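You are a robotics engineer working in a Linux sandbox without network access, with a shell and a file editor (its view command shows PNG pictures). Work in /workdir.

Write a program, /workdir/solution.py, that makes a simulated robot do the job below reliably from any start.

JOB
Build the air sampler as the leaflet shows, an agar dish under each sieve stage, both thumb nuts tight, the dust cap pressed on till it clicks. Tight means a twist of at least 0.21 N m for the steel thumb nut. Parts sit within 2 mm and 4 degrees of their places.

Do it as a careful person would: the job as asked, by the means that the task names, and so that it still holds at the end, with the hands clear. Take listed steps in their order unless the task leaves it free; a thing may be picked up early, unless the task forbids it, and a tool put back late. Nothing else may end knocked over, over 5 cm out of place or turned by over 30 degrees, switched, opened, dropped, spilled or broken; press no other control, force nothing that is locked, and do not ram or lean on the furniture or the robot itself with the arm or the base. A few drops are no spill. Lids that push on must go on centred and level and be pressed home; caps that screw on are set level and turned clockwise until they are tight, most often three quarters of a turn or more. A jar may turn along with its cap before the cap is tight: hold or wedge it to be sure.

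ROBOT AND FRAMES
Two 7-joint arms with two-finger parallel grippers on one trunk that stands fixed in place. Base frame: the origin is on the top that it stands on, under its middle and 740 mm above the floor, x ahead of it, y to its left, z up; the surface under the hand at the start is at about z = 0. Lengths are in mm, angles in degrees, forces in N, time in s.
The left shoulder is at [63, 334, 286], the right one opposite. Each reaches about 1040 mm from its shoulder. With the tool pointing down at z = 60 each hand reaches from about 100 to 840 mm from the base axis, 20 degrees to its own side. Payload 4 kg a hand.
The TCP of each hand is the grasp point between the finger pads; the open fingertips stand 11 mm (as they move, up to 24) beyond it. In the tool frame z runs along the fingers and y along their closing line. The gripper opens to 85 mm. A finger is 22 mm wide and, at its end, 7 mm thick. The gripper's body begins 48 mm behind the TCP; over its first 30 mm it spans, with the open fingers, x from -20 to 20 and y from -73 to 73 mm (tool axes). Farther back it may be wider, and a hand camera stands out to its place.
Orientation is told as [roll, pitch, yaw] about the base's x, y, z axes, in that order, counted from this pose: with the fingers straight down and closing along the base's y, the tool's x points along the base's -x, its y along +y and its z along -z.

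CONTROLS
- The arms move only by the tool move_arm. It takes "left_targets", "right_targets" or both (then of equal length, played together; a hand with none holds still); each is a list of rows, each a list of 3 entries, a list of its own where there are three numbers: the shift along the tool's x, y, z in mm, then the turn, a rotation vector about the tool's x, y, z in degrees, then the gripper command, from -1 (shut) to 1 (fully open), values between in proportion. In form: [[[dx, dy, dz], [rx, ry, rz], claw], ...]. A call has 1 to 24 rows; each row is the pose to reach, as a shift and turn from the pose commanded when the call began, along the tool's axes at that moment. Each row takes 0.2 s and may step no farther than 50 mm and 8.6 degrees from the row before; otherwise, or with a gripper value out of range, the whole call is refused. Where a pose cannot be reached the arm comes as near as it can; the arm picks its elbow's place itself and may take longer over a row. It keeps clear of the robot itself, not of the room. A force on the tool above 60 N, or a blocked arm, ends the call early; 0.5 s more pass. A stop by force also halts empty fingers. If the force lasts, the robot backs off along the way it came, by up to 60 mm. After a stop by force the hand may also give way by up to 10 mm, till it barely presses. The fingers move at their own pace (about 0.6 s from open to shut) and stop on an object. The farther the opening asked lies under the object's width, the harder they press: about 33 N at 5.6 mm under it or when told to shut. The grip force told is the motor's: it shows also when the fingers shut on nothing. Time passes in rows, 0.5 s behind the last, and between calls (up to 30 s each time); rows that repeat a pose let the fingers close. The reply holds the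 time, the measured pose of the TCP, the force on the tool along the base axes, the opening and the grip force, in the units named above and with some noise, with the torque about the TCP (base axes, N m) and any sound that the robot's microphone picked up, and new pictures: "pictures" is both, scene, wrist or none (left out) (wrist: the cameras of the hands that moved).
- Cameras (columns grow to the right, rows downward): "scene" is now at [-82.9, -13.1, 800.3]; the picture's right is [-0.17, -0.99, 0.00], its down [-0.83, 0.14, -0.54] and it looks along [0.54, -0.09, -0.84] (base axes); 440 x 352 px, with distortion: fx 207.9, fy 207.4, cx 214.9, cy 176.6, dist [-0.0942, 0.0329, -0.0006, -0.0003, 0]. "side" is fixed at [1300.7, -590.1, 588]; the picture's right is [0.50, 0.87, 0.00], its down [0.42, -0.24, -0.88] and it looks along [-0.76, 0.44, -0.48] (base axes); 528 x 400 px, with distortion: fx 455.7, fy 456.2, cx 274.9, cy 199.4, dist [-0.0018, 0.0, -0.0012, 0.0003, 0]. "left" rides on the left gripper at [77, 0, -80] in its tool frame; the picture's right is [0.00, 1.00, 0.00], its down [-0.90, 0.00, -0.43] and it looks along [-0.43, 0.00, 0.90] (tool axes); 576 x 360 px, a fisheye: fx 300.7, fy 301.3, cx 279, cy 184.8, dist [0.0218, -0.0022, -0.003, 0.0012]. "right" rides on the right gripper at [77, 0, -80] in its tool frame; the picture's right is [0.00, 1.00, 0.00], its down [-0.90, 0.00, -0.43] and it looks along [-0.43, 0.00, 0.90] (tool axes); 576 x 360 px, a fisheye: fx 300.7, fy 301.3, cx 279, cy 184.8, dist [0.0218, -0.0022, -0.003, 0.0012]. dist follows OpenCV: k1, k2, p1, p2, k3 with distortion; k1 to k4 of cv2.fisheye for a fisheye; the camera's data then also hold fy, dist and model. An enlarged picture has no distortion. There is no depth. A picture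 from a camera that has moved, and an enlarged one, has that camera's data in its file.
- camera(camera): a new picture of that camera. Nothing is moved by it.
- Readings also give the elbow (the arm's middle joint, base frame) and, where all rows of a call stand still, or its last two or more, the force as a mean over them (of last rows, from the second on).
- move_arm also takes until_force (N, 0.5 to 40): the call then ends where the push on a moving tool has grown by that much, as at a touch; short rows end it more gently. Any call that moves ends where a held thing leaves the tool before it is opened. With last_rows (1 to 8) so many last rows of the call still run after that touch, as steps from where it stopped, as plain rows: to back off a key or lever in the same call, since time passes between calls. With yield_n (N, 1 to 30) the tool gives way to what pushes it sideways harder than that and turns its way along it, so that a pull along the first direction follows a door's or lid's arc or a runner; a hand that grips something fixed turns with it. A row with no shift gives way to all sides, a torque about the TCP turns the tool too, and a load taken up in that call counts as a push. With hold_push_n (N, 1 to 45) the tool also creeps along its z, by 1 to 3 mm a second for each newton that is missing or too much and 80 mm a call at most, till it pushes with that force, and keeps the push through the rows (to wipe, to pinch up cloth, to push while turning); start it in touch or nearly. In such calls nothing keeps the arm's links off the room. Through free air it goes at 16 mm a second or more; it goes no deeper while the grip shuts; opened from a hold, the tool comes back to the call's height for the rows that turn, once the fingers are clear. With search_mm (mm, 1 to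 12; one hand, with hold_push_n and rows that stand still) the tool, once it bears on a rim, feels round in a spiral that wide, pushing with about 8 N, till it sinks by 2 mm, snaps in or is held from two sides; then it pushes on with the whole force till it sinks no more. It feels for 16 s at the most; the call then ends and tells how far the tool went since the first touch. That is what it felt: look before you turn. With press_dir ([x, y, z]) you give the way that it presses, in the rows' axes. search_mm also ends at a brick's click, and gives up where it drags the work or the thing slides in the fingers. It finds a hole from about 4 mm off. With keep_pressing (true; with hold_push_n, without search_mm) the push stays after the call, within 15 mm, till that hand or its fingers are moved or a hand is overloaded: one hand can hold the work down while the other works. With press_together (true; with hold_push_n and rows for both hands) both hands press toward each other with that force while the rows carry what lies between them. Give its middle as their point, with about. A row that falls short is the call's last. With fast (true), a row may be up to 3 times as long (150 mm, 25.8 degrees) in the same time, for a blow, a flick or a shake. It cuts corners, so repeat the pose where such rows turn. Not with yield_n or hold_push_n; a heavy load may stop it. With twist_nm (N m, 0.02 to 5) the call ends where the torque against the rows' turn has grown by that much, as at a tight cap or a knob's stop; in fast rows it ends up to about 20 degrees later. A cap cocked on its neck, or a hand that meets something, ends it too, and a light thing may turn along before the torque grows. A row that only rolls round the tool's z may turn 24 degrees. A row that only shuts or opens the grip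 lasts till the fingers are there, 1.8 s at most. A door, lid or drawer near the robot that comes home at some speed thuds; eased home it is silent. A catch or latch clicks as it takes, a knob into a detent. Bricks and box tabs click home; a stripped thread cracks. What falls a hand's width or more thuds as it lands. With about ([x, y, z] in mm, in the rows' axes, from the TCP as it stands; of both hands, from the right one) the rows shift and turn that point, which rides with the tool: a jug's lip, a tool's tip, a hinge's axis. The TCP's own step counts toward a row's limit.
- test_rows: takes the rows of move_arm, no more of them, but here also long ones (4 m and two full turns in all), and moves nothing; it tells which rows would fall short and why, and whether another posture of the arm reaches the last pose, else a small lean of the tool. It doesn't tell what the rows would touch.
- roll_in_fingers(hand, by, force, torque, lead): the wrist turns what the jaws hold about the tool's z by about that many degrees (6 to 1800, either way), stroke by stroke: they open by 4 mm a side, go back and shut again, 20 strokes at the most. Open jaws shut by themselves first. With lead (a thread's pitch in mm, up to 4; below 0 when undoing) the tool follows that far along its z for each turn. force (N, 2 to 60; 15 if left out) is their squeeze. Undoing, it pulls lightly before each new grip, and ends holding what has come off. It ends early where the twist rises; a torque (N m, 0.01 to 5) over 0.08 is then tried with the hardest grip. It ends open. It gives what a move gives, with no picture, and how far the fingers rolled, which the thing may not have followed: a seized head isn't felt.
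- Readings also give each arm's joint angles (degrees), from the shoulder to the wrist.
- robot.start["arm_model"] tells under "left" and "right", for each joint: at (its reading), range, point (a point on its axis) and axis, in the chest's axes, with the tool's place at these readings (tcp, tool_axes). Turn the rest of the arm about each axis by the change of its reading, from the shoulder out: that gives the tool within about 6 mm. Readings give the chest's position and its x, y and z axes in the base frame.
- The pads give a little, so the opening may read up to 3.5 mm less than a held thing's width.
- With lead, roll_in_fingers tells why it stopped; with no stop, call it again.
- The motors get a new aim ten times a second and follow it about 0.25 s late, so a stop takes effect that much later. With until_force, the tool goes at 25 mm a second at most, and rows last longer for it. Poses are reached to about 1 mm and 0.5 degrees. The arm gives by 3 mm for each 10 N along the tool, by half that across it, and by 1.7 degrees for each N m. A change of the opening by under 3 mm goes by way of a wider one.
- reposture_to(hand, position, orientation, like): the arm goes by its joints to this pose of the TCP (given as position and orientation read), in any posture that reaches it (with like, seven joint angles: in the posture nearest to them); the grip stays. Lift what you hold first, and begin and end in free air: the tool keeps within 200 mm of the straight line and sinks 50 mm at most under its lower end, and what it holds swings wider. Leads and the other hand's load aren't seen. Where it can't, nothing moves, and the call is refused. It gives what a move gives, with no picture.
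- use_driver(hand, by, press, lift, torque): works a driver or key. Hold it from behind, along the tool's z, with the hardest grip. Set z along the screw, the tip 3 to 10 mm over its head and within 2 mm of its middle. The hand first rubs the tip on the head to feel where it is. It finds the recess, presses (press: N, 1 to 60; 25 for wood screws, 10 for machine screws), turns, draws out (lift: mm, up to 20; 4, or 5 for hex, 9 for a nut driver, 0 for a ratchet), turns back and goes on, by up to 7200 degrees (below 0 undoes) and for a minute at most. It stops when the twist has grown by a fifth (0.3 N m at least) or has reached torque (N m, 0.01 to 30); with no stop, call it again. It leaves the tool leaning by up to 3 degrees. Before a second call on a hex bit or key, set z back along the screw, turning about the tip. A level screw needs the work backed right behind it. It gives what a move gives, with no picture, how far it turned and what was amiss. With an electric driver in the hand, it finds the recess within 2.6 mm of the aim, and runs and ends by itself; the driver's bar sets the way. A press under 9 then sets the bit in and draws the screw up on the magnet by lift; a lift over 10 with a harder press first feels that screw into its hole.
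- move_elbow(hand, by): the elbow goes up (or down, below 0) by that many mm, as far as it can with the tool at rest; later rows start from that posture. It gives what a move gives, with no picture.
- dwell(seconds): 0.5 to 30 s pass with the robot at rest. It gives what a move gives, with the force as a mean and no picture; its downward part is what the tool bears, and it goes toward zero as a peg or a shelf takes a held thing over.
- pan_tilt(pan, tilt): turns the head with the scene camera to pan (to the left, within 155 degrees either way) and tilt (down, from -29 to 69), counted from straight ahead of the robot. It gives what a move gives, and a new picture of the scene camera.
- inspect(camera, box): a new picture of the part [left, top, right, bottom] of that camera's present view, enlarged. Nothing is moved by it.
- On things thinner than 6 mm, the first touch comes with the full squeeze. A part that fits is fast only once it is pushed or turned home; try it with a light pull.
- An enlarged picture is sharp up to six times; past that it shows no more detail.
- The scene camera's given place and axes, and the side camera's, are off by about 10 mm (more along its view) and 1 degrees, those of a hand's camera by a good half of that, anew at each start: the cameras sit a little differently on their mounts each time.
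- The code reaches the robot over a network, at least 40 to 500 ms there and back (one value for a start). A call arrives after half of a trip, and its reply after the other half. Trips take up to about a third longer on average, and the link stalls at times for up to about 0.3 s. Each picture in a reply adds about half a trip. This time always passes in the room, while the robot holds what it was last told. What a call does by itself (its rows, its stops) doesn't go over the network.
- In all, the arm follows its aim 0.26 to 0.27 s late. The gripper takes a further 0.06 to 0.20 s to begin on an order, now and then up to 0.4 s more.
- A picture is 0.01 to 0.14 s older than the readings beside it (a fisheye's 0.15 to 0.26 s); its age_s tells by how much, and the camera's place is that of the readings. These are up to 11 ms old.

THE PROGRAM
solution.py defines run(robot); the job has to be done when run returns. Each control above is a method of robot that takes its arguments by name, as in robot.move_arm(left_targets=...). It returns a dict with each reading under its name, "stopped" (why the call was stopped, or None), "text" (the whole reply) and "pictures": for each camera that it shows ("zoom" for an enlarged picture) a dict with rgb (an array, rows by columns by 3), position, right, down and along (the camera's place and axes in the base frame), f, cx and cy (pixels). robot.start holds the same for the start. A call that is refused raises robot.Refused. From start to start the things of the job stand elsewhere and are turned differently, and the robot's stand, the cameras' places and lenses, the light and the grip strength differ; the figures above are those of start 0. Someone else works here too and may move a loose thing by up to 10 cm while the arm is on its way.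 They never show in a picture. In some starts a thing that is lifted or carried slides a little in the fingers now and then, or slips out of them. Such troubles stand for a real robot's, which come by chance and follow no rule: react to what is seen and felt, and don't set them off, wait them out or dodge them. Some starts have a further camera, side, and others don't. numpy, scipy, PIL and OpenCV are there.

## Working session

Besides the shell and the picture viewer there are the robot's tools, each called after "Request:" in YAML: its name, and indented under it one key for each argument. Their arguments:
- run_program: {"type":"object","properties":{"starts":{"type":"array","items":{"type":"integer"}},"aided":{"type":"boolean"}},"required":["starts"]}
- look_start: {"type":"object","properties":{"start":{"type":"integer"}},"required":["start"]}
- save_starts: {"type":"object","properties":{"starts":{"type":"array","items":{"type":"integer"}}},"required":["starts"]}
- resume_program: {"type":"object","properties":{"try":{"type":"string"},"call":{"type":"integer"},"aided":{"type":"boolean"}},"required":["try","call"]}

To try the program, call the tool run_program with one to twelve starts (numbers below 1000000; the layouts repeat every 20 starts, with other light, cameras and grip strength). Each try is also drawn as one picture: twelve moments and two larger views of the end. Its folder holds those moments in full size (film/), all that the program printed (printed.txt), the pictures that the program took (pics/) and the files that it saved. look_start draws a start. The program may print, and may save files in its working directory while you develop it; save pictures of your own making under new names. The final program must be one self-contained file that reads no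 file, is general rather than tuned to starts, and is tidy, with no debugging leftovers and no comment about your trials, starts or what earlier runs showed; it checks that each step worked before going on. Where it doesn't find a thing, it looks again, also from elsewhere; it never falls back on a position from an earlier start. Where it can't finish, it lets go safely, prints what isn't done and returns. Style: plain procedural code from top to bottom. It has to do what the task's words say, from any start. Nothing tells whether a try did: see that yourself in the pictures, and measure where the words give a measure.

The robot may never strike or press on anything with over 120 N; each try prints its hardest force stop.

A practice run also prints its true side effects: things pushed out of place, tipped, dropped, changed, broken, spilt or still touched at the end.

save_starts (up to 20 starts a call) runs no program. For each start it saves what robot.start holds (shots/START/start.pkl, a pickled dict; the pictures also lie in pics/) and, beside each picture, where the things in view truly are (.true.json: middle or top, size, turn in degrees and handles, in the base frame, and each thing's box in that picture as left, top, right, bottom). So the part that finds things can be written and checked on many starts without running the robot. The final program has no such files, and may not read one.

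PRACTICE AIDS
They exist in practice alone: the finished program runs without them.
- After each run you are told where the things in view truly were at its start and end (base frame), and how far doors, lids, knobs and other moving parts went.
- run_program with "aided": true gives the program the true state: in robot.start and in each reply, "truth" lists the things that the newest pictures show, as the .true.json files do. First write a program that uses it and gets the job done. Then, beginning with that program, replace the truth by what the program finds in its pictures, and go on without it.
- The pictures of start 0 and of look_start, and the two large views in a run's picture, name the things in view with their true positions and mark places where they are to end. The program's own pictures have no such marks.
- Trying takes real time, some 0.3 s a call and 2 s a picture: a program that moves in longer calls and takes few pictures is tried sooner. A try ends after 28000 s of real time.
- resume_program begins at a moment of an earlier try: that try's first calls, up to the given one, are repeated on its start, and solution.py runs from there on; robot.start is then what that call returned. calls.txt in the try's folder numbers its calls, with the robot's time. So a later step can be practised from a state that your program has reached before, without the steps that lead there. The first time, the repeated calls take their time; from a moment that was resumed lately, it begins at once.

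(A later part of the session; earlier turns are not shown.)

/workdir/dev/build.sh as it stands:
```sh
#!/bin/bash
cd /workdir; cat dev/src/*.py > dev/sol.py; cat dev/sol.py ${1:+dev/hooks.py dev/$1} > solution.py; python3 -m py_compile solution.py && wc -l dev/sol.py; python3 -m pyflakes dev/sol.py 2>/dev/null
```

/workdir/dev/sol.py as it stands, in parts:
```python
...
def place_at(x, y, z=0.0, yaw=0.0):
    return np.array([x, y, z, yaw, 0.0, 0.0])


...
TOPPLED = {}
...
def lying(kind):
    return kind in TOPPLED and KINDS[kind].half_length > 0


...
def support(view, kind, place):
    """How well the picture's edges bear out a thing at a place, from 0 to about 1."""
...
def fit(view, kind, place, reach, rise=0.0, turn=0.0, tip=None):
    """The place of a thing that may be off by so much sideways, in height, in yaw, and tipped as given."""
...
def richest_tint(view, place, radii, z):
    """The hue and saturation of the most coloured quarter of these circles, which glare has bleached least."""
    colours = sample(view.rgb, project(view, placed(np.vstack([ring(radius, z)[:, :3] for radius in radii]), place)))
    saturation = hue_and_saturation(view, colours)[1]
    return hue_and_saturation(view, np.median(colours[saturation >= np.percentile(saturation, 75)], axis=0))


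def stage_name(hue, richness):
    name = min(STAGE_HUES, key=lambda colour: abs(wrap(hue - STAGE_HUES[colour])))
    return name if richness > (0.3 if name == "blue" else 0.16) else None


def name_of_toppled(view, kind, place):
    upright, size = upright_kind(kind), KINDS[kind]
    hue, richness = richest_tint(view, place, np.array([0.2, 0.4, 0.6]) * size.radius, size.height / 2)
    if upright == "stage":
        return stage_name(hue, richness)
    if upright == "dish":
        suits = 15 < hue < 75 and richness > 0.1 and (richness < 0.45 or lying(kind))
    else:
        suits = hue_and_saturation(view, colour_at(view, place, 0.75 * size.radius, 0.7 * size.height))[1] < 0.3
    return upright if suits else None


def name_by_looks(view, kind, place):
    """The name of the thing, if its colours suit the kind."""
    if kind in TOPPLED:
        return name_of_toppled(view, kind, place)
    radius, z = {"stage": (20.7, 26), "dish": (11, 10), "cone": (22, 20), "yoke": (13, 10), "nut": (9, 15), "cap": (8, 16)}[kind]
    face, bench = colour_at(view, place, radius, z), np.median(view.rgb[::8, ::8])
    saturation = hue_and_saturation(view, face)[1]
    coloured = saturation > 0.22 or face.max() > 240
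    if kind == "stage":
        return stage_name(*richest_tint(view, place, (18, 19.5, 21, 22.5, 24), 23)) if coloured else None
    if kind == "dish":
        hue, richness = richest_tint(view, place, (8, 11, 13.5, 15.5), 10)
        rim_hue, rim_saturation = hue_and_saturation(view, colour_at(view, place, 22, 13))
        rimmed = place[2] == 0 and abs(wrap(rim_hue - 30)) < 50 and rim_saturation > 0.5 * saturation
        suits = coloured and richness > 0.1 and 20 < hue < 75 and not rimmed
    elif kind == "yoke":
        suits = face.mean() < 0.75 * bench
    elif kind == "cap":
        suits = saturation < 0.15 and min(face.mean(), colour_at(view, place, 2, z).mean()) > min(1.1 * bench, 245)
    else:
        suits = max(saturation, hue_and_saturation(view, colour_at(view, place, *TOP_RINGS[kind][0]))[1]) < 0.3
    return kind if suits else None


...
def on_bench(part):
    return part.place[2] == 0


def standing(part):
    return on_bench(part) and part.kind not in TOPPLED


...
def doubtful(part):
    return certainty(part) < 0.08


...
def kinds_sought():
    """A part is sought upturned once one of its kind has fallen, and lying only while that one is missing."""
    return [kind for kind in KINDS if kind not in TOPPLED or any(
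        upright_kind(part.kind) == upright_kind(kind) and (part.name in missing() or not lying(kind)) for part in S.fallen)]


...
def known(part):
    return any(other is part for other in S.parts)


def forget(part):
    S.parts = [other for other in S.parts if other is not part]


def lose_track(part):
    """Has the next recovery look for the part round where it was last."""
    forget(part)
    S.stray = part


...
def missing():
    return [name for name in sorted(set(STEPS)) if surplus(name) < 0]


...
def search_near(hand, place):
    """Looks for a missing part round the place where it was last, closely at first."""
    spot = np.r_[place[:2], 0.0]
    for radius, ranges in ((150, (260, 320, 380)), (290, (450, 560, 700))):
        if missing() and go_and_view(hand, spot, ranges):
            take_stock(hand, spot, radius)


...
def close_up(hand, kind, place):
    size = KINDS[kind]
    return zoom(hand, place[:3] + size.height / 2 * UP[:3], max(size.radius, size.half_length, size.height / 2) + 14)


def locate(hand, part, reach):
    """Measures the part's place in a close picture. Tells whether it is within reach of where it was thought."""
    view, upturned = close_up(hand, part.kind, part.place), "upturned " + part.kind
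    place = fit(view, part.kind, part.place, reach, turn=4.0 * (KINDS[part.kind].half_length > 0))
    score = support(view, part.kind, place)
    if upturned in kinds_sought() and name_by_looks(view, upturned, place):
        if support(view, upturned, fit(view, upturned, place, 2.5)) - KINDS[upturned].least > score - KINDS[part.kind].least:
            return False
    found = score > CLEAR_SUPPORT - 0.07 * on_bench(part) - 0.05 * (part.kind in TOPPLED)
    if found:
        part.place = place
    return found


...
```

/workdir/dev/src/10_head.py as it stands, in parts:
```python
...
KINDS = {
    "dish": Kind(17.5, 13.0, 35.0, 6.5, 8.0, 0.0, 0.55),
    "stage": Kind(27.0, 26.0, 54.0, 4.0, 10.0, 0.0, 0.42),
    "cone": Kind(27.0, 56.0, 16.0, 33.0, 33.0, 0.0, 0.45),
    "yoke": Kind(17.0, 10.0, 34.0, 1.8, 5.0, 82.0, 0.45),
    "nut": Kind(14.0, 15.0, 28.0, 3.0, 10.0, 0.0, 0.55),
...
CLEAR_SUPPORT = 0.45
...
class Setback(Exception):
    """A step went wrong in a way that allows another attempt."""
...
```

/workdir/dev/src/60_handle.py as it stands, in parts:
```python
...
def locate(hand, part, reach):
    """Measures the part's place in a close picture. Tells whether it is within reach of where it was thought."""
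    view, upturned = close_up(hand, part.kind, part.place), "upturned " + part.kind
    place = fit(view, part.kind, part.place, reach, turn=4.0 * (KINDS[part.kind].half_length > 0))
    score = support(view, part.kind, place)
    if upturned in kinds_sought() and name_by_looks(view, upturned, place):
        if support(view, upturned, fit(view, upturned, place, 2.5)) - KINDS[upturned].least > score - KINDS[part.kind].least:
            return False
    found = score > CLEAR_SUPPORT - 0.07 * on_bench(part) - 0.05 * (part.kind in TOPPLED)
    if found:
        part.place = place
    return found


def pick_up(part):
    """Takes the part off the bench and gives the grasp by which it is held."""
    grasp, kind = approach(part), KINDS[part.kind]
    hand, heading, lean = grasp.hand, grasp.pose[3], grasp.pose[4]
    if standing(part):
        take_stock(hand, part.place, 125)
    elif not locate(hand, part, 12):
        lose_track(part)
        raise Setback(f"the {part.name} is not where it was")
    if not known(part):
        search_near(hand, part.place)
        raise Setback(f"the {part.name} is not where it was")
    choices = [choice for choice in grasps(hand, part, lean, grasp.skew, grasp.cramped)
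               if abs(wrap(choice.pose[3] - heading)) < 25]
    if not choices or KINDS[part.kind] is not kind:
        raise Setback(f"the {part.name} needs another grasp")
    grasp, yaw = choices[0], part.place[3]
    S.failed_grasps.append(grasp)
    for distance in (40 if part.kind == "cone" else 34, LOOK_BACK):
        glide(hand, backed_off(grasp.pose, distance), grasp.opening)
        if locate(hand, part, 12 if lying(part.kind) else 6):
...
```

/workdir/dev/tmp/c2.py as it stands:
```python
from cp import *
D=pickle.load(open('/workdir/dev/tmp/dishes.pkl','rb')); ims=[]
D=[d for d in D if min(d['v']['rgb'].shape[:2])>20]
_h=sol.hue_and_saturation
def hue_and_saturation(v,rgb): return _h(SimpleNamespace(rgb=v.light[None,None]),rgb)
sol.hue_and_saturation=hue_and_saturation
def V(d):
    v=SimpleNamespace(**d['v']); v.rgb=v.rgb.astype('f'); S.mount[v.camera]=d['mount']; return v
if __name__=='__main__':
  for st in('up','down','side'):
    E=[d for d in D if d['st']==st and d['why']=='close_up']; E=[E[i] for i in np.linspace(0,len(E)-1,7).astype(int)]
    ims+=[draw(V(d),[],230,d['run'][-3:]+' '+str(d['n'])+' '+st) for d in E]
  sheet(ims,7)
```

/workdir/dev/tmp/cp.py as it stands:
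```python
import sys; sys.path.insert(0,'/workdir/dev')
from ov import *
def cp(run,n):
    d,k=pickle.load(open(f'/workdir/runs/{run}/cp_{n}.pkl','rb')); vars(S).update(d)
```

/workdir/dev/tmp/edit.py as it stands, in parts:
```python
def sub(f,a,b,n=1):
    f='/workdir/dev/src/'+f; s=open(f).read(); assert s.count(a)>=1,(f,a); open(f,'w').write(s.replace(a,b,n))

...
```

```bash
cd /workdir/dev; cat src/20_geom.py src/30_move.py
```

```text
# ---------------------------------------------------------------- geometry and arm model

def wrap(angle):
    return (np.asarray(angle) + 180.0) % 360.0 - 180.0


def compass(angle):
    """Level unit vectors in the given directions."""
    angle = np.radians(angle)
    return np.stack([np.cos(angle), np.sin(angle), np.zeros_like(angle)], -1)


def bearing(vector):
    return np.degrees(np.arctan2(vector[..., 1], vector[..., 0]))


def rotation(vector):
    return cv2.Rodrigues(np.radians(np.array(vector, float)))[0]


def turn_between(axes, other):
    """The rotation vector, along the first axes, that turns them into the other."""
    return Rotation.from_matrix(axes.T @ other).as_rotvec(degrees=True)


def place_at(x, y, z=0.0, yaw=0.0):
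    return np.array([x, y, z, yaw, 0.0, 0.0])


def place_axes(place):
    return rotation([place[4], place[5], 0.0]) @ rotation([0.0, 0.0, place[3]])


def placed(points, place):
    return place[:3] + points @ place_axes(place).T


def tool_axes(pose):
    """The tool's x, y and z as columns, for one pose or for many."""
    out, lean = compass(pose[..., 3]), np.radians(pose[..., 4:5])
    x = out * np.cos(lean) + UP[:3] * np.sin(lean)
    z = out * np.sin(lean) - UP[:3] * np.cos(lean)
    return np.stack([x, np.cross(z, x), z], -1)


def fingertip(opening):
    """How far the fingertips stand beyond the TCP: they swing forward as they close."""
    return np.sqrt(57.5 ** 2 - (opening / 2 - 5.5) ** 2) - 33.0


def posture(hand, poses):
    """The elbow-up posture for each pose, and whether it keeps away from the arm's limits."""
    axes = tool_axes(poses)
    x, z = axes[..., 0], axes[..., 2]
    reach = poses[..., :3] - WRIST_TO_TCP * z - SHOULDER[hand]
    radius, span = np.hypot(reach[..., 0], reach[..., 1]), np.linalg.norm(reach, axis=-1)
    bend = np.arccos(np.clip((span ** 2 - UPPER_ARM ** 2 - FOREARM ** 2) / (2 * UPPER_ARM * FOREARM), -1, 1))
    lift = np.arctan2(radius, reach[..., 2]) - np.arctan2(FOREARM * np.sin(bend), UPPER_ARM + FOREARM * np.cos(bend))
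    swing = bearing(reach)
    out, across = compass(swing), compass(swing + 90)
    forearm = out * np.sin(lift + bend)[..., None] + UP[:3] * np.cos(lift + bend)[..., None]
    under = np.cross(across, forearm)
    z_under, z_across = (z * under).sum(-1), (z * across).sum(-1)
    sign = np.where(z_under < 0, -1.0, 1.0)
    roll = np.arctan2(sign * z_across, sign * z_under)
    flex = sign * np.degrees(np.arccos(np.clip((z * forearm).sum(-1), -1, 1)))
    hinge = across * np.cos(roll)[..., None] - under * np.sin(roll)[..., None]
    twist = np.degrees(np.arctan2((x * hinge).sum(-1), (x * np.cross(z, hinge)).sum(-1)))
    in_plane = np.abs(z_across) < 0.2
    turned = np.abs(np.where(in_plane, wrap(poses[..., 3] - swing), twist))
    slack = np.min([(radius - 90) / 20, (span - 250) / 8, (731 - span) / 4, (116 - np.abs(flex)) / 8,
                    (168 - turned) / 13, (160 - np.abs(swing)) / 10,
                    np.maximum((0.28 - np.abs(z_across)) / 0.1, z_under / 0.15)], axis=0)
    mirror = -SIDE[hand]
    joints = np.stack([mirror * swing, np.degrees(lift), 0 * swing, np.degrees(bend),
                       -mirror * np.degrees(roll), flex, mirror * twist], -1)
    elbow = SHOULDER[hand] + UPPER_ARM * (out * np.sin(lift)[..., None] + UP[:3] * np.cos(lift)[..., None])
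    return SimpleNamespace(good=slack > 1, passable=slack > 0, joints=joints, elbow=elbow,
                           wrist=reach + SHOULDER[hand], span=span, turned=turned)


def to_polar(hand, pose):
    """A pose as the wrist's radius and swing about the shoulder, height, relative heading and lean."""
    reach = pose[:3] - WRIST_TO_TCP * tool_axes(pose)[:, 2] - SHOULDER[hand]
    swing = bearing(reach)
    return np.array([np.hypot(reach[0], reach[1]), swing, pose[2], wrap(pose[3] - swing), pose[4]])


def from_polar(hand, polar):
    heading, lean = polar[..., 1] + polar[..., 3], polar[..., 4]
    flat = (SHOULDER[hand] + polar[..., :1] * compass(polar[..., 1])
            + WRIST_TO_TCP * np.sin(np.radians(lean))[..., None] * compass(heading))
    return np.stack([flat[..., 0], flat[..., 1], polar[..., 2], heading, lean], -1)


# ---------------------------------------------------------------- obstacles

def lattice(low, high, step=12.0):
    """Spheres of radius 0 that fill a box."""
    ticks = [np.linspace(a, b, int(np.ceil(abs(b - a) / step)) + 1) for a, b in zip(low, high)]
    return np.stack(np.meshgrid(*ticks, [0.0]), -1).reshape(-1, 4)


def hand_spheres(opening):
    """The hand as spheres [x, y, z, radius] in the tool frame."""
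    half, tip = opening / 2, fingertip(opening)
    finger = [lattice((-11, half, tip), (11, half + 7, tip)),
              lattice((-11, half, tip - 30), (11, half + 14, tip - 6))]
    for share in np.linspace(0, 1, 5):
        z, outer = (1 - share) * (tip - 39) - share * 92, (1 - share) * (half + 31) + share * 68
        finger += [lattice((-15, outer, z), (15, outer, z), 15), lattice((-20, outer - 30, z), (20, outer - 15, z), 20)]
    finger = np.vstack(finger)
    wrist = [[0, 0, -110, 40], [0, 0, -135, 41]] + [[0, 0, z, 48] for z in np.linspace(-170, -WRIST_TO_TCP, 5)]
    return np.vstack([finger, finger * [1, -1, 1, 1], wrist] + [lattice(*box, 22) for box in HAND_BOXES])


def load_spheres(held):
    """The held part's underside as spheres in the tool frame."""
    kind = KINDS[held.part.kind]
    if kind.half_length:
        rim = lattice((-kind.half_length, -kind.radius, 0), (kind.half_length, kind.radius, 0))[:, :3]
    else:
        rim = np.vstack([kind.radius * compass(np.arange(0, 360, 22.5)), [[0, 0, 0]]])
    return np.c_[held.origin + rim @ held.axes.T, np.zeros(len(rim))]


def column(centre, radius, top, bottom=-50.0):
    """An upright obstacle: x, y, yaw, half length, half width, rounding, bottom, top."""
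    return [centre[0], centre[1], 0.0, 0.0, 0.0, radius, bottom, top]


def block(centre, yaw, half_length, half_width, top, bottom=-50.0):
    return [centre[0], centre[1], yaw, half_length, half_width, 0.0, bottom, top]


def rod_places():
    return [S.base[:3] + sign * ROD_OFFSET * compass(S.base[3]) for sign in (1, -1)]


def part_obstacles(part, bottom=-50.0):
    kind, place = KINDS[part.kind], part.place
    if kind.half_length:
        return [block(place, place[3], kind.half_length, kind.radius, place[2] + kind.height, bottom)]
    if part.kind == "cone":
        return [column(place, radius, place[2] + top, bottom) for radius, top in ((27, 20), (21, 30), (8, 56))]
    return [column(place, kind.radius, place[2] + kind.height, bottom)]


def leaflet_obstacles():
    back = compass(S.leaflet[3] + 90)
    return [block(S.leaflet[:3] + back * (depth + 200) / 2, S.leaflet[3], 225, (215 - depth) / 2, 2 * depth + 30)
            for depth in range(0, 135, 15)]


def outer_side_open(hand):
    """The leaflet has its back to the wall; the arm on that side must not swing outward."""
    return S.leaflet is not None and SIDE[hand] * compass(S.leaflet[3] + 90)[1] < 0.5


def rest_pose(hand):
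    swing = SIDE[hand] * (50.0 if outer_side_open(hand) else -14.0)
    return from_polar(hand, np.array([290.0, swing, 420.0, 0.0, 0.0]))


def obstacles(hand, skip=(), other_parked=False):
    """All that is known to stand in this hand's way, but for the parts to skip."""
    found = [column((0, 0), 54, 48), block((-24, 0), 0, 98, 28, 102), column((-85, 0), 80, 900, 720)]
    found += [column((-10 - 0.13 * (z - 50), 0), 28, z + 100, z) for z in range(100, 800, 100)]
    for other in HANDS:
        found += [column(SHOULDER[other], 49, 200), column(SHOULDER[other], 75, 345, 200)]
        if not outer_side_open(other):
            found.append(block((0, SIDE[other] * 900), 0, 2000, 495, 2000))
        if other != hand:
            pose = rest_pose(other) if other_parked else S.aim[other]
            arm = posture(other, pose)
            found.append(column(pose, 100, pose[2] + 350, pose[2] - 30))
            links = np.vstack([np.linspace(SHOULDER[other], arm.elbow, 6), np.linspace(arm.elbow, arm.wrist, 5)])
            found += [column(point, 65, point[2] + 65, point[2] - 65) for point in links]
    if S.leaflet is None:
        return np.array(found + [block((0, 0), 0, 2000, 2000, 280)])
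    found += leaflet_obstacles()
    if S.base is None:
        return np.array(found + [block((0, 0), 0, 2000, 2000, STUD_Z + 20)])
    found += [block(S.base, S.base[3], *PLATE_HALF, PLATE_TOP + 0.5), column(S.base, 32, SEAT_Z),
              column(S.base, 23, SEAT_Z + SPIGOT), block(S.base, S.base[3], 6, 56, 24)]
    found += [column(placed(np.array([x, y, 0]), S.base), 6, PLATE_TOP + 3) for x, y in product((-86, 86), (-41, 41))]
    for rod in rod_places():
        found += [column(rod, 8, COLLAR_Z), column(rod, 4, STUD_Z)]
    for part in S.parts + [S.stray]:
        if part is not None and not any(part is other for other in skip):
            found += part_obstacles(part, part.place[2] - 3 if part.fitted else -50.0)
    return np.array(found)


def distances(points, things):
    """Signed distances of points (rows) from obstacles (columns)."""
    things = things.astype(np.float32)
    points = points.astype(np.float32)
    cos, sin = np.cos(np.radians(things[:, 2])), np.sin(np.radians(things[:, 2]))
    dx, dy, z = points[:, :1] - things[:, 0], points[:, 1:2] - things[:, 1], points[:, 2:3]
    along = np.maximum(np.abs(dx * cos + dy * sin) - things[:, 3], 0)
    across = np.maximum(np.abs(dy * cos - dx * sin) - things[:, 4], 0)
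    level = np.sqrt(along ** 2 + across ** 2) - things[:, 5]
    upright = np.maximum(z - things[:, 7], things[:, 6] - z)
    return np.maximum(level, upright)


def slim_gaps(poses, things):
    """For each pose, the gap between the hand's boxes and columns so slim that they would fit between its spheres."""
    chain = np.array([[x, y, z, radius] for x, y, _, _, _, radius, _, top in things if 0 < radius < 15
                      for z in np.arange(top - radius / 2, 0, -6.0)]).reshape(-1, 4)
    local = ((chain[:, :3] - poses[:, None, :3]) @ tool_axes(poses))[:, :, None]
    outside = np.maximum(np.maximum(HAND_BOXES[:, 0] - local, local - HAND_BOXES[:, 1]), 0)
    return (np.linalg.norm(outside, axis=-1) - chain[:, 3:]).min((1, 2), initial=40.0)


def clearance(hand, poses, opening, things, held=None):
    """For each pose, the least gap (up to 40 mm) between the arm with its load and the obstacles."""
    spheres = hand_spheres(opening)
    if held is not None:
        spheres = np.vstack([spheres, load_spheres(held)])
    arm = posture(hand, poses)
    shares = np.linspace(0.2, 1.0, 5)[:, None]
    radii = np.r_[spheres[:, 3], np.full(len(shares), 55.0)]
    behind_fingers = np.r_[spheres[:, 2] < -45, np.ones(len(shares), bool)]
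    gaps = slim_gaps(poses, things)
    for i, (pose, axes) in enumerate(zip(poses, tool_axes(poses))):
        points = np.vstack([pose[:3] + spheres[:, :3] @ axes.T, arm.wrist[i] + shares * (arm.elbow[i] - arm.wrist[i])])
        near = things[distances(np.vstack([pose[:3] - 70 * axes[:, 2], arm.wrist[i], points[-3], points[-1]]), things).min(0) < 175]
        gap = (distances(points, near) - radii[:, None]).min() if len(near) else 40.0
        gaps[i] = min(gaps[i], gap, (points[:, 2] - radii)[behind_fingers].min())
    return gaps


# ---------------------------------------------------------------- moving

def note(reply):
    S.reading.update({key: value for key, value in reply.items() if key != "pictures"})
    S.clicked = S.clicked or any(sound in str(reply.get("heard")) for sound in ("snap", "click"))
    return reply


def measured(hand):
    """The TCP and the tool's axes as last read."""
    turn = Rotation.from_euler("xyz", S.reading[hand + "_orientation"], degrees=True)
    return np.array(S.reading[hand + "_position"], float), turn.as_matrix() @ TOOL_DOWN


def measured_pose(hand):
    position, axes = measured(hand)
    heading = bearing(axes[:, 1]) + 90
    lean = np.degrees(np.arctan2(axes[:, 2] @ compass(heading), -axes[2, 2]))
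    return np.r_[position, heading, lean]


def take_aim_from_reading(hand):
    """After a stop the commanded pose is unknown: the measured one stands in for it."""
    S.aim[hand], S.aim_axes[hand], S.rests[hand] = measured_pose(hand), measured(hand)[1], 1


def trim_aim(hand):
    """The arm comes to rest a little beside its commanded pose, so one reading only nudges the estimate of it."""
    S.rests[hand] = min(S.rests[hand] + 1, 5)
    position, axes = measured(hand)
    S.aim[hand][:3] += (position - S.aim[hand][:3]) / S.rests[hand]
    S.aim_axes[hand] = S.aim_axes[hand] @ rotation(turn_between(S.aim_axes[hand], axes) / S.rests[hand])


def arrived(hand):
    position, axes = measured(hand)
    return np.linalg.norm(position - S.aim[hand][:3]) < 6 and np.linalg.norm(turn_between(axes, S.aim_axes[hand])) < 4


def hold_as_placed(hand, part, place):
    position, axes = measured(hand)
    S.held[hand] = SimpleNamespace(part=part, origin=(place[:3] - position) @ axes, axes=axes.T @ place_axes(place))


def held_place(hand):
    held, (position, axes) = S.held[hand], measured(hand)
    turned = axes @ held.axes
    upright = turned[:, 2]
    return np.r_[position + axes @ held.origin, bearing(turned[:, 0]), np.degrees(np.arcsin([-upright[1], upright[0]]))]


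def check_hold(hand, reply, way):
    """Should the held part have left the fingers, notes where: some rows back on the way that the hand came."""
    if S.held[hand] is None:
        return
    part, width = S.held[hand].part, reply[hand + "_gripper_width"]
    if width < 0.7 * KINDS[part.kind].width:
        way = np.array(way)[:, :3] - measured(hand)[0]
        part.place = held_place(hand) + np.r_[way[max(np.linalg.norm(way, axis=1).argmin() - 3, 0)], 0.0, 0.0, 0.0]
        S.held[hand], S.stray = None, part
        raise Setback(f"the {part.name} has slipped out of the fingers")
    if part.kind == "stage" and width < KINDS["stage"].width - 6 and S.held[hand].origin[2] < fingertip(width) + 15:
        S.held[hand].origin[2] = fingertip(width) + 22
        raise Setback(f"the {part.name} stage has slid down and hangs by its rim")


def follow(hand, poses, opening=None, **options):
    """Plays the poses as rows. Gives the last reply; a stop leaves the remaining rows out."""
    if opening is not None:
        S.opening[hand] = float(np.clip(opening, 0, 85))
    poses, way, claw = list(poses), [S.aim[hand], *poses], S.opening[hand] / 42.5 - 1
    while True:
        rows, origin, axes = [], S.aim[hand][:3], S.aim_axes[hand]
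        while poses and len(rows) < 24:
            turn = turn_between(axes, tool_axes(poses[0]))
            if np.linalg.norm(turn) > 160:
                break
            S.aim[hand] = np.array(poses.pop(0))
            rows.append([(axes.T @ (S.aim[hand][:3] - origin)).tolist(), turn.tolist(), claw])
        S.aim_axes[hand] = tool_axes(S.aim[hand])
        reply = note(S.robot.move_arm(**{hand + "_targets": rows}, **options))
        if reply["stopped"]:
            take_aim_from_reading(hand)
        check_hold(hand, reply, way)
        if reply["stopped"] or not poses or not arrived(hand):
            return reply


def paced(curve, speed=45.0):
    """Rows along a finely sampled curve of poses, easing in and out."""
    steps = np.diff(curve, axis=0)
    effort = np.maximum(np.linalg.norm(steps[:, :3], axis=1) / speed, np.hypot(steps[:, 3], steps[:, 4]) / 7.8)
    length = np.r_[0, np.cumsum(effort + 1e-9)]
    pace = np.ones(int(np.ceil(length[-1])) + 1)
    pace[[0, -1]] = 0.5
    marks = np.cumsum(pace) / pace.sum() * length[-1]
    return np.stack([np.interp(marks, length, values) for values in curve.T], -1)


def line(start, end, speed=45.0):
    end = np.r_[end[:3], start[3] + wrap(end[3] - start[3]), end[4]]
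    return paced(np.linspace(start, end, 2), speed)


def sweep(hand, poses, opening=None):
    """Plays poses that are expected to touch nothing, and comes to rest."""
    reply = follow(hand, list(poses) + [poses[-1]], opening)
    if reply["stopped"]:
        raise Setback(f"the {hand} arm was stopped: {reply['stopped']}")
    if not arrived(hand):
        take_aim_from_reading(hand)
        raise FellShort(f"the {hand} hand fell short of its goal")
    trim_aim(hand)


def glide(hand, pose, opening=None, speed=45.0):
    sweep(hand, line(S.aim[hand], pose, speed), opening)


def settle(hand, pose, within=0.5):
    """Goes to a pose exactly. The joints stick, and a dwindling circle round the pose frees them."""
    glide(hand, pose, speed=10.0)
    circle = np.c_[np.linspace(2.2, 0, 13)[:, None] * compass(np.arange(13) * 90.0), np.zeros((13, 2))]
    for _ in range(4):
        if np.linalg.norm(measured(hand)[0][:2] - pose[:2]) < within:
            break
        sweep(hand, pose + circle)


def feel_along(hand, pose, force, speed=5.0):
    """Straight to a pose, ending early at a touch. Tells whether it touched."""
    speed = max(speed, np.linalg.norm(pose[:3] - S.aim[hand][:3]) / 22)
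    return bool(follow(hand, line(S.aim[hand], pose, speed), until_force=force)["stopped"])


def set_fingers(hand, opening):
    return follow(hand, [S.aim[hand]] * 3, opening)


def routes(hand, goal):
    """Ways to the goal that rise, swing about the shoulder and sink; the short, low ones first."""
    start, end = to_polar(hand, S.aim[hand]), to_polar(hand, goal)
    floor = max(start[2], end[2])
    heights = [floor] + [z for z in (110, 150, 200, 240, 280, 330, 390) if abs(z - floor) > 15 and z > min(start[2], end[2])]
    options = []
    for height in heights:
        first, last = np.r_[start[:2], height, start[3:]], np.r_[end[:2], height, end[3:]]
        vias = [[], [np.r_[first[:3], last[3:]]], [np.r_[last[:3], first[3:]]],
                [np.r_[first[:3], 0, first[4]], np.r_[last[:3], 0, last[4]]]]
        for radius in (170, 270, 420, 560):
            vias.append([np.r_[radius, (first[1:] + last[1:]) / 2]])
            for heading in (first[3], last[3], 0.0):
                vias.append([np.r_[radius, first[1:3], heading, first[4]], np.r_[radius, last[1:3], heading, last[4]]])
        ways = [(0, [first, *via, last]) for via in vias] + [(60, [first]), (60, [last])]
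        for handicap, corners in ways:
            corners = [start, *corners, end]
            legs = [paced(from_polar(hand, np.linspace(a, b, 16)))
                    for a, b in zip(corners, corners[1:]) if np.abs(a - b).max() > 1e-6]
            path = np.vstack(legs + [goal])
            options.append((len(path) + handicap + 0.04 * height + 60 * (height < floor), path))
    return [path for _, path in sorted(options, key=lambda option: option[0])]


def plan_route(hand, goal, opening):
    """The best route with ample room, else a tight one in shorter rows, else None. Near its ends it may have less room."""
    things, held = obstacles(hand), S.held[hand]
    ends = np.array([S.aim[hand], goal])
    end_gaps = clearance(hand, ends, opening, things, held)
    for room, path in product((AMPLE_ROOM, TIGHT_ROOM), routes(hand, goal)):
        fine = np.repeat(path, 2, axis=0)[:-1]
        fine[1::2] += np.c_[np.diff(path[:, :3], axis=0), wrap(np.diff(path[:, 3:], axis=0))] / 2
        from_ends = np.linalg.norm(fine[:, None, :2] - ends[:, :2], axis=2)
        turned = np.abs(wrap(fine[:, None, 3] - ends[:, 3]))
        wanted = np.minimum(room, (end_gaps - 3 + (0.1 * from_ends + 0.2 * turned) * room / AMPLE_ROOM).min(1))
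        leaving = np.linalg.norm(fine[:, :3] - ends[0, :3], axis=1) + turned[:, 0] < 20
        if (posture(hand, fine).passable | leaving).all() and all(
                (clearance(hand, fine[rows], opening, things, held) >= wanted[rows]).all()
                for rows in (slice(0, None, 6), slice(None))):
            return path if room == AMPLE_ROOM else fine
    return None


def reposture(hand, pose):
    """Goes to a pose by the joints, with the elbow up."""
    orientation = Rotation.from_matrix(tool_axes(pose) @ TOOL_DOWN).as_euler("xyz", degrees=True)
    reply = note(S.robot.reposture_to(hand=hand, position=pose[:3].tolist(), orientation=orientation.tolist(),
                                      like=posture(hand, pose).joints.tolist()))
    S.aim[hand], S.aim_axes[hand], S.rests[hand] = np.array(pose), tool_axes(pose), 5
    if reply["stopped"]:
        take_aim_from_reading(hand)
        raise Setback(f"the {hand} arm was stopped: {reply['stopped']}")


def raise_elbow(hand, drift):
    """The arm lets its elbow drift sideways; the planning counts on it being up."""
    wanted = posture(hand, S.aim[hand]).elbow
    if np.linalg.norm(wanted - S.reading[hand + "_elbow"]) > drift:
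        note(S.robot.move_elbow(hand=hand, by=float(max(wanted[2] - S.reading[hand + "_elbow"][2], 10.0))))


def take_route(hand, goal, opening=None):
    """Takes the hand to a pose round all that is known to be in the way. By the wall, the elbow is watched closely."""
    if opening is None:
        opening = S.opening[hand]
    path = plan_route(hand, goal, S.reading[hand + "_gripper_width"] if S.held[hand] else max(opening, S.opening[hand]))
    if path is None:
        raise Blocked(f"no clear way for the {hand} hand")
    pieces, drift = (1, 110.0) if outer_side_open(hand) else (1 + len(path) // 4, 35.0)
    for piece in np.array_split(path, pieces):
        sweep(hand, piece, opening)
        raise_elbow(hand, drift)


def wound_up(hand):
    """Whether the rows have turned the arm right round, towards the limits of its joints."""
    return (np.abs(S.reading[hand + "_joint angles"])[[0, 2, 4]] > (170, 100, 130)).any()


def unwind(hand):
    """Turns the arm back by its joints, high above the bench. With a joint at its limit, it rises only bit by bit."""
    high = from_polar(hand, np.array([420.0, np.clip(to_polar(hand, S.aim[hand])[1], -65, 65), 420.0, 0.0, 0.0]))
    for _ in range(15):
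        try:
            take_route(hand, high)
        except Blocked:
            return
        except FellShort:
            pass
        if S.aim[hand][2] > 300:
            reposture(hand, high)
            return


def travel(hand, goal, opening=None):
    """Takes a route to the pose, and sees to it that an empty hand arrives with its arm unwound."""
    take_route(hand, goal, opening)
    if S.held[hand] is None and wound_up(hand):
        unwind(hand)
        take_route(hand, goal)


def park(hand):
    if np.linalg.norm(S.aim[hand][:3] - rest_pose(hand)[:3]) > 5:
        travel(hand, rest_pose(hand))


def viewpoints(hand, target, ranges, leans=(-15, 0, 12, 25, 40, 55)):
    """Poses that have the target near the middle of the hand camera's picture."""
    grid = np.stack(np.meshgrid(np.arange(0.0, 360, 15), leans, ranges), -1).reshape(-1, 3)
    poses = np.c_[np.zeros((len(grid), 3)), grid[:, :2]]
    slant = np.radians(grid[:, 1:2] - CAMERA_PITCH + 4)
    sight = compass(grid[:, 0]) * np.sin(slant) - UP[:3] * np.cos(slant)
    poses[:, :3] = target[:3] - grid[:, 2:] * sight - tool_axes(poses) @ CAMERA_IN_TOOL
    arm = posture(hand, poses)
    keep = arm.good & (arm.turned < 135) & (np.abs(arm.joints[:, 5]) < 100)
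    return poses[keep], np.degrees(np.abs(slant[keep, 0])), grid[keep, 2]


def go_and_view(hand, target, ranges, heading=None, lean=0.0):
    """Moves to a clear viewpoint of the target: a steep one near by, or the nearest to a heading and lean."""
    poses, slants, spans = viewpoints(hand, target, ranges)
    if not len(poses):
        return False
    here = to_polar(hand, S.aim[hand])
    turns = np.array([abs(to_polar(hand, pose)[3] - here[3]) for pose in poses])
    costs = slants + 0.08 * spans + 0.1 * turns + 0.03 * np.linalg.norm(poses[:, :3] - S.aim[hand][:3], axis=1)
    if heading is not None:
        costs = np.abs(wrap(poses[:, 3] - heading)) + 0.7 * np.abs(poses[:, 4] - lean) + 0.2 * spans
    things, tries = obstacles(hand), 0
    for pose in poses[np.argsort(costs)]:
        if clearance(hand, pose[None], 85.0, things)[0] < 24:
            continue
        try:
            travel(hand, pose, 85.0)
            return True
        except Setback:
            tries += 1
            if tries == 4:
                break
    return False
```

```bash
cd /workdir/dev/tmp; cat edit.py; cat c3.py; cat ../t_5.py; cat ../ev2.sh
```

```text
def sub(f,a,b,n=1):
    f='/workdir/dev/src/'+f; s=open(f).read(); assert s.count(a)>=1,(f,a); open(f,'w').write(s.replace(a,b,n))

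H,G,M,V,K,N,B,R=[n+'.py' for n in('10_head','20_geom','30_move','40_see','50_stock','60_handle','70_build','90_run')]
from c2 import *
R=[]
for d in D:
    v=V(d); p=place_at(*d['c'][:2])
    if d['st']=='side':
        q=lying_at(v,'lying dish',p[:3]); o=fit(v,'lying dish',q+180*ABOUT_Z,3,turn=4)
        toward=(eye(v)-q[:3])@compass(q[3])/np.linalg.norm(eye(v)-q[:3]); face=q[:3]+17.5*UP[:3]+np.sign(toward)*4.5*compass(q[3])
        col=np.median(sample(v.rgb,project(v,face+np.linspace(-10,10,21)[:,None]*compass(q[3]+90))),0)
        print(d['run'][-3:],d['n'],d['why'],round(pixels_per_mm(v,p),1),'sup',round(support(v,'lying dish',q),2),round(support(v,'lying dish',o),2),'under toward',round(toward,2),'sat',np.round(hue_and_saturation(v,col),2))
        continue
    a=fit(v,'dish',p,3); b=fit(v,'upturned dish',p,3)
    R.append((d['st']=='up',pixels_per_mm(v,p),support(v,'dish',a),support(v,'upturned dish',b),richest_tint(v,a,(8,11,13.5,15.5),10)[1],richest_tint(v,b,np.array([.2,.4,.6])*17.5,6.5)[1],d['why']=='close_up'))
R=np.array(R,float); np.save('/workdir/dev/tmp/R.npy',R)
for up in(1,0):
  for cl in(1,0):
    r=R[(R[:,0]==up)&(R[:,6]==cl)&(R[:,2:4].max(1)>0.5)]; print('up',up,'close',cl,len(r))
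    for nm,x in(('s_up',r[:,2]),('s_dn',r[:,3]),('diff',r[:,2]-r[:,3]),('rich',r[:,4]),('rich_in',r[:,5])): print('  ',nm,np.percentile(x,[0,1,5,25,50,75,95,100]))
r=R[(R[:,2:4].max(1)>0.5)&((R[:,4]<0.5)|(R[:,0]==0))]; print(r[np.lexsort((r[:,4],r[:,0]))][:,[0,1,2,3,4,6]].round(2).tolist())
_run=run
def run(robot):
    try: _run(Spy(robot))
    except Exception: traceback.print_exc(file=__import__('sys').stdout)
    say('END'); dump()
#!/bin/bash
for d in "$@"; do echo "== $(basename $d)"; grep -E "^[a-zA-Z]|TIGHTEN|TIP|CRAMPED" $d/printed.txt | grep -v "^cpu" | sed -E 's/ +/ /g; s/.*TIGHTEN ([0-9.]+).*/T\1/' | cut -c1-150 | tr '\n' ';' | fold -w 400; echo; done
```

```bash
cd /workdir/dev/tmp; cat > e1.py <<'EOF'
from edit import *
sub(N,'''def pick_up(part):
''','''def miss(hand, part):
    """Looks round for a part that is not where it was. A surely seen one that stands nowhere near may have toppled."""
    forget(part)
    if standing(part):
        search_near(hand, part.place)
    if not standing(part) or part.name in missing() and not doubtful(part):
        lose_track(part)
    raise Setback(f"the {part.name} is not where it was")


def pick_up(part):
''')
sub(N,'''    elif not locate(hand, part, 12):
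        lose_track(part)
        raise Setback(f"the {part.name} is not where it was")
    if not known(part):
        search_near(hand, part.place)
        raise Setback(f"the {part.name} is not where it was")
''','''    if not known(part) or not standing(part) and not locate(hand, part, 12):
        miss(hand, part)
''')
sub(N,'''    else:
        lose_track(part)
        raise Setback(f"the {part.name} is not where it was")
    heading =''','''    else:
        miss(hand, part)
    heading =''')
sub(N,'''    found = score > CLEAR_SUPPORT''','''    if part.kind == "upturned dish" and not name_by_looks(view, part.kind, place):
        return False
    found = score > CLEAR_SUPPORT''')
sub(V,'''    if upright == "dish":
        suits = 15 < hue < 75 and richness > 0.1 and (richness < 0.45 or lying(kind))
''','''    if upright == "dish":
        suits = 15 < hue < 75 and richness > 0.1 and (lying(kind) or agar_tint(view, place)[1] < 0.36)
''')
sub(V,'''        hue, richness = richest_tint(view, place, (8, 11, 13.5, 15.5), 10)
''','''        hue, richness = agar_tint(view, place)
''')
sub(V,'''def stage_name(''','''def agar_tint(view, place):
    """The agar's colour is rich in an open dish, and pale through the bottom of an upturned one."""
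    return richest_tint(view, place, (8, 11, 13.5, 15.5), 10)


def stage_name(''')
EOF
python3 e1.py; cd ..; ./build.sh t_5.py; sed -n '/^def pick_up/,/^    grasp, yaw/p' src/60_handle.py; cat tmp/c2.py; cat hooks.py
```

```text
2007 dev/sol.py
def pick_up(part):
    """Takes the part off the bench and gives the grasp by which it is held."""
    grasp, kind = approach(part), KINDS[part.kind]
    hand, heading, lean = grasp.hand, grasp.pose[3], grasp.pose[4]
    if standing(part):
        take_stock(hand, part.place, 125)
    if not known(part) or not standing(part) and not locate(hand, part, 12):
        miss(hand, part)
    choices = [choice for choice in grasps(hand, part, lean, grasp.skew, grasp.cramped)
               if abs(wrap(choice.pose[3] - heading)) < 25]
    if not choices or KINDS[part.kind] is not kind:
        raise Setback(f"the {part.name} needs another grasp")
    grasp, yaw = choices[0], part.place[3]
from cp import *
D=pickle.load(open('/workdir/dev/tmp/dishes.pkl','rb')); ims=[]
D=[d for d in D if min(d['v']['rgb'].shape[:2])>20]
_h=sol.hue_and_saturation
def hue_and_saturation(v,rgb): return _h(SimpleNamespace(rgb=v.light[None,None]),rgb)
sol.hue_and_saturation=hue_and_saturation
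def V(d):
    v=SimpleNamespace(**d['v']); v.rgb=v.rgb.astype('f'); S.mount[v.camera]=d['mount']; return v
if __name__=='__main__':
  for st in('up','down','side'):
    E=[d for d in D if d['st']==st and d['why']=='close_up']; E=[E[i] for i in np.linspace(0,len(E)-1,7).astype(int)]
    ims+=[draw(V(d),[],230,d['run'][-3:]+' '+str(d['n'])+' '+st) for d in E]
  sheet(ims,7)


# ---- development hooks
import pickle,time,traceback,functools,os
np.set_printoptions(suppress=True,linewidth=220,precision=2)
LOG=[]; CALLS=[]; cv2.setNumThreads(1)
class Spy:
    def __init__(s,r): s.r=r; s.start=r.start; s.Refused=r.Refused; s.n=0; s.truth=[]; s.drop_in=None
    def __getattr__(s,k):
        f=getattr(s.r,k)
        def g(**a):
            cut=False
            if k=='move_arm' and s.drop_in is not None:
                key=[x for x in a if 'targets' in x][0]; rows=a[key]
                if s.drop_in<len(rows):
                    rows=(rows+[rows[-1]]*5)[:min(24,s.drop_in+5)]; a[key]=[[r[0],r[1],min(1,r[2]+.45) if i>=s.drop_in else r[2]] for i,r in enumerate(rows)]; cut=True; s.drop_in=None
                else: s.drop_in-=len(rows)
            o=f(**a); s.n+=1
            if cut: o['stopped']='EMULATED: the held thing left the tool'
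            CALLS.append((s.n,k,a,{x:y for x,y in o.items() if x not in('pictures','text','truth')}))
            if o.get('truth'): s.truth=o['truth']; watch(s)
            if k in('roll_in_fingers','move_elbow','dwell') or o.get('stopped') or any(x in a for x in('until_force','hold_push_n','twist_nm')) or o.get('heard'):
                h=a.get('hand') or ('left' if 'left_targets' in a else 'right')
                extra={x:y for x,y in o.items() if not x.startswith(('left','right','chest','head','stopped')) and x not in('pictures','text','truth','time_s','stopped')}
                print(f"   #{s.n} t{o.get('time_s')} {k}",{x:y for x,y in a.items() if 'targets' not in x},'stop:',(o.get('stopped') or '')[:75],'p',o.get(h+'_position'),'F',o.get(h+'_contact_force'),'T',o.get(h+'_torque'),'w',o.get(h+'_gripper_width'),extra or '')
            return o
        return g
SEEN={}
def watch(s):
    if not hasattr(S,'held'): return
    for t in s.truth:
        c=np.array(t['centre']); L=SEEN.setdefault(t['name'],[]); many=5 if 'dish' in t['name'] else 2 if 'nut' in t['name'] else 1
        if any(np.linalg.norm(c-a)<2.5 and abs(t.get('tilt',0)-b)<4 for a,b in L): continue
        if any(S.held[h] is not None and np.linalg.norm(measured(h)[0]-c)<60 for h in HANDS): continue
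        near_base=S.base is not None and np.linalg.norm(c[:2]-S.base[:2])<70 and t.get('tilt',0)<3
        mine=any(np.linalg.norm(p.place[:2]-c[:2])<6 for p in S.parts) and t.get('tilt',0)<3
        rest=abs(c[2]-t["size"][2]/2)<1.6 or t.get("tilt",0)>5
        if len(L)>=many and not mine and rest: print(f'   #{s.n} TRUTH NEW',t['name'],t['centre'],'tilt',t.get('tilt'))
        L.append((c,t.get('tilt',0)))
def true_near(kind,p):
    T=[t for t in S.robot.truth if upright_kind(kind) in t['name']]
    if not T: return None
    t=min(T,key=lambda t:np.linalg.norm(np.array(t['centre'])-p[:3])); return np.r_[np.array(t['centre'])-[0,0,KINDS[kind].height/2]-p[:3],wrap(2*(t['yaw']-p[3]))/2 if kind=='yoke' else t.get('tilt',0)]
def hook(name,after):
    f=globals()[name]
    @functools.wraps(f)
    def g(*a,**k):
        o=f(*a,**k)
        try: after(o,*a,**k)
        except Exception as e: print('HOOK FAILED',name,repr(e))
        return o
    globals()[name]=g
def say(*a): print(f"#{S.robot.n} t{S.reading['time_s']:.0f}",*a)
def _zoom(o,hand,target,radius):
    o.n=S.robot.n; LAST[0]=o
    LOG.append(dict(n=o.n,view={k:(cv2.imencode('.png',v.astype('u1'))[1] if k=='rgb' else v) for k,v in vars(o).items()},target=np.array(target),radius=radius,mount=S.mount[hand].copy(),base=None if S.base is None else S.base.copy(),why=traceback.extract_stack()[-3].name,truth=S.robot.truth))
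LAST=[None]
hook('zoom',_zoom)
hook('find_leaflet',lambda o:say('leaflet',S.leaflet[[0,1,3]]))
hook('look_closer_at_leaflet',lambda o,h:say('leaflet',S.leaflet[[0,1,3]]))
hook('find_base',lambda o:say('base',S.base[:4]))
hook('calibrate',lambda o,h:say('calib',h,len(S.calibration[h]),S.mount[h],S.base[:4]))
hook('calibrate_close_up',lambda o,h:say('calib2',h,len(S.calibration[h]),S.mount[h],S.base[:4]))
hook('take_stock',lambda o,h,c,r:say('stock',h,c[:2].round(),r,len(S.parts),'missing',missing() if r>130 else ''))
hook('approach',lambda o,p:say('APPROACH',p.name,p.kind*(p.kind in TOPPLED),o.hand,o.pose.round(),'open',round(o.opening),'skew',o.skew,'CRAMPED'*o.cramped,'merit',round(o.merit,1)))
def _loc(o,h,p,r):
    LOG[-1].update(kind=p.kind,place=p.place.copy(),ok=o); say('locate',p.name,o,p.place[:4],'sup',round(support(LAST[0],p.kind,p.place),2),'true-',true_near(p.kind,p.place))
hook('locate',_loc)
def _load(o,h):
    hd=S.held[h]; pl=held_place(h); LOG[-1].update(kind=hd.part.kind,place=pl); say('load',hd.origin,'up',np.degrees(hd.axes[:2,2]),'sup',round(support(LAST[0],hd.part.kind,pl),2),'true-',true_near(hd.part.kind,pl))
hook('look_at_load',_load)
hook('pick_up',lambda o,p:say('picked',S.held[o.hand].origin,'w',S.reading[o.hand+'_gripper_width'],'f',S.reading[o.hand+'_gripper_force']))
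hook('settle',lambda o,h,p,*a:say('settle err',np.r_[(measured_pose(h)-p)[:3],wrap((measured_pose(h)-p)[3:])]))
hook('start_thread',lambda o,h,seat,*a:say('thread',o,'off',(held_place(h)[:3]-seat)))
hook('press_on',lambda o,h,seat,*a:say('pressed',o,S.clicked,'off',(held_place(h)[:3]-seat)))
hook('press_top',lambda o,h,p,f:say('top',p.name,p.place[:3],'clicked',S.clicked))
hook('fetch_and_fit',lambda o,n:checkpoint(n))
hook('prepare',lambda o:checkpoint('prepared'))
_recover=recover
def recover():
    if S.base is not None: checkpoint('RECOVER')
    _recover()
hook('lower_onto',lambda o,h,seat,*a:say('lowered',o,'off',(held_place(h)[:3]-seat),'seat',seat))
def checkpoint(tag):
    d={k:v for k,v in vars(S).items() if k!='robot'}
    d['calibration']={h:[] for h in d['calibration']}
    pickle.dump((d,S.robot.n),open(f'cp_{S.robot.n}.pkl','wb')); say('CHECKPOINT',tag)
def restore(robot,run,n):
    d,k=pickle.load(open(f'/workdir/runs/{run}/cp_{n}.pkl','rb')); S.fallen=[]; S.failed_grasps=[]; vars(S).update(d); S.robot=Spy(robot); S.robot.n=k; note(robot.start); [take_aim_from_reading(h) for h in HANDS]
def dump():
    import resource
    pickle.dump(LOG,open('log.pkl','wb')); pickle.dump(CALLS,open('calls.pkl','wb')); print('cpu',round(time.process_time()),'rss',resource.getrusage(resource.RUSAGE_SELF).ru_maxrss//1024,' '*2000)
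def _fallen(o,views,part,kind):
    say('FALLEN',part.name,'guess',part.place[:3].round(),kind,'found',o.place,'score',round(o.score,2),'margin',round(certainty(o),2),'true-',None if o.place is None else true_near(kind,o.place))
hook('fallen_in',_fallen)
hook('tighten',lambda o,h,p:say('TIGHTEN',round(o,2),'turned',wrap(p[3]-S.aim[h][3]).round(),'grip',S.reading[h+'_gripper_force'],'el',np.linalg.norm(posture(h,p).elbow-S.reading[h+'_elbow']).round()))
hook('reposture',lambda o,h,p:S.base is not None and say('UNFLIP',h,p.round(),S.reading[h+'_joint angles']))
hook('tip_forward',lambda o,h:say('TIP',h.part.kind,h.origin))
hook('release',lambda o,h,z:S.parts[-1].place[2]<1 and say('RELEASED',S.parts[-1].kind,S.parts[-1].place[:4],S.aim[h].round()))
```

```bash
cd /workdir/dev/tmp; cat > c4.py <<'EOF'
from c2 import *
import collections
C=collections.Counter()
for d in D:
    if d['st']=='side': continue
    v=V(d); p=place_at(*d['c'][:2])
    a=fit(v,'dish',p,3); b=fit(v,'upturned dish',p,3)
    sa,sb=support(v,'dish',a),support(v,'upturned dish',b)
    if max(sa,sb)<0.5: continue
    na=sol.name_by_looks(v,'dish',a) is not None and sa>KINDS['dish'].least; nb=sol.name_by_looks(v,'upturned dish',b) is not None and sb>KINDS['upturned dish'].least
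    verdict='none' if not(na or nb) else 'up' if na and (not nb or sa-KINDS['dish'].least>sb-KINDS['upturned dish'].least) else 'down'
    C[d['st'],d['why']=='close_up',verdict,'dn-looks' if sol.name_by_looks(v,'upturned dish',b) else '']+=1
for k in sorted(C): print(k,C[k])
EOF
python3 c4.py
```

```text
('down', False, 'down', 'dn-looks') 9
('down', False, 'up', 'dn-looks') 1
('down', True, 'down', 'dn-looks') 6
('down', True, 'none', 'dn-looks') 5
('up', False, 'down', 'dn-looks') 1
('up', False, 'none', '') 1
('up', False, 'up', '') 456
('up', False, 'up', 'dn-looks') 10
('up', True, 'none', '') 6
('up', True, 'up', '') 281
```

```bash
cd /workdir/dev/tmp; cat > e2.py <<'EOF'
from edit import *
s=open('/workdir/dev/src/'+N).read()
a=s.index('def locate('); b=s.index('def miss(')
s=s[:a]+'''def wrong_side_up(view, kind, place):
    """Whether a close picture shows the part the other way up than its kind says."""
    if kind == "upturned dish":
        return not name_by_looks(view, kind, place)
    upturned, margin = "upturned " + kind, support(view, kind, place) - KINDS[kind].least
    if upturned not in kinds_sought() or not name_by_looks(view, upturned, place):
        return False
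    rival = support(view, upturned, fit(view, upturned, place, 2.5)) - KINDS[upturned].least
    return margin < (max(rival, 0.0) if kind == "dish" else rival)


def locate(hand, part, reach):
    """Measures the part's place in a close picture. Tells whether it is within reach of where it was thought."""
    view = close_up(hand, part.kind, part.place)
    place = fit(view, part.kind, part.place, reach, turn=4.0 * (KINDS[part.kind].half_length > 0))
    least = CLEAR_SUPPORT - 0.07 * on_bench(part) - 0.05 * (part.kind in TOPPLED)
    found = support(view, part.kind, place) > least and not wrong_side_up(view, part.kind, place)
    if found:
        part.place = place
    return found


'''+s[b:]
open('/workdir/dev/src/'+N,'w').write(s)
EOF
python3 e2.py; cd ..; ./build.sh t_5.py; awk 'length>130{print FILENAME": "FNR": "length}' src/*.py
```

```text
2013 dev/sol.py
src/20_geom.py: 229: 132
src/40_see.py: 119: 131
src/40_see.py: 224: 138
src/40_see.py: 309: 135
src/40_see.py: 366: 133
src/40_see.py: 394: 131
src/60_handle.py: 224: 132
```

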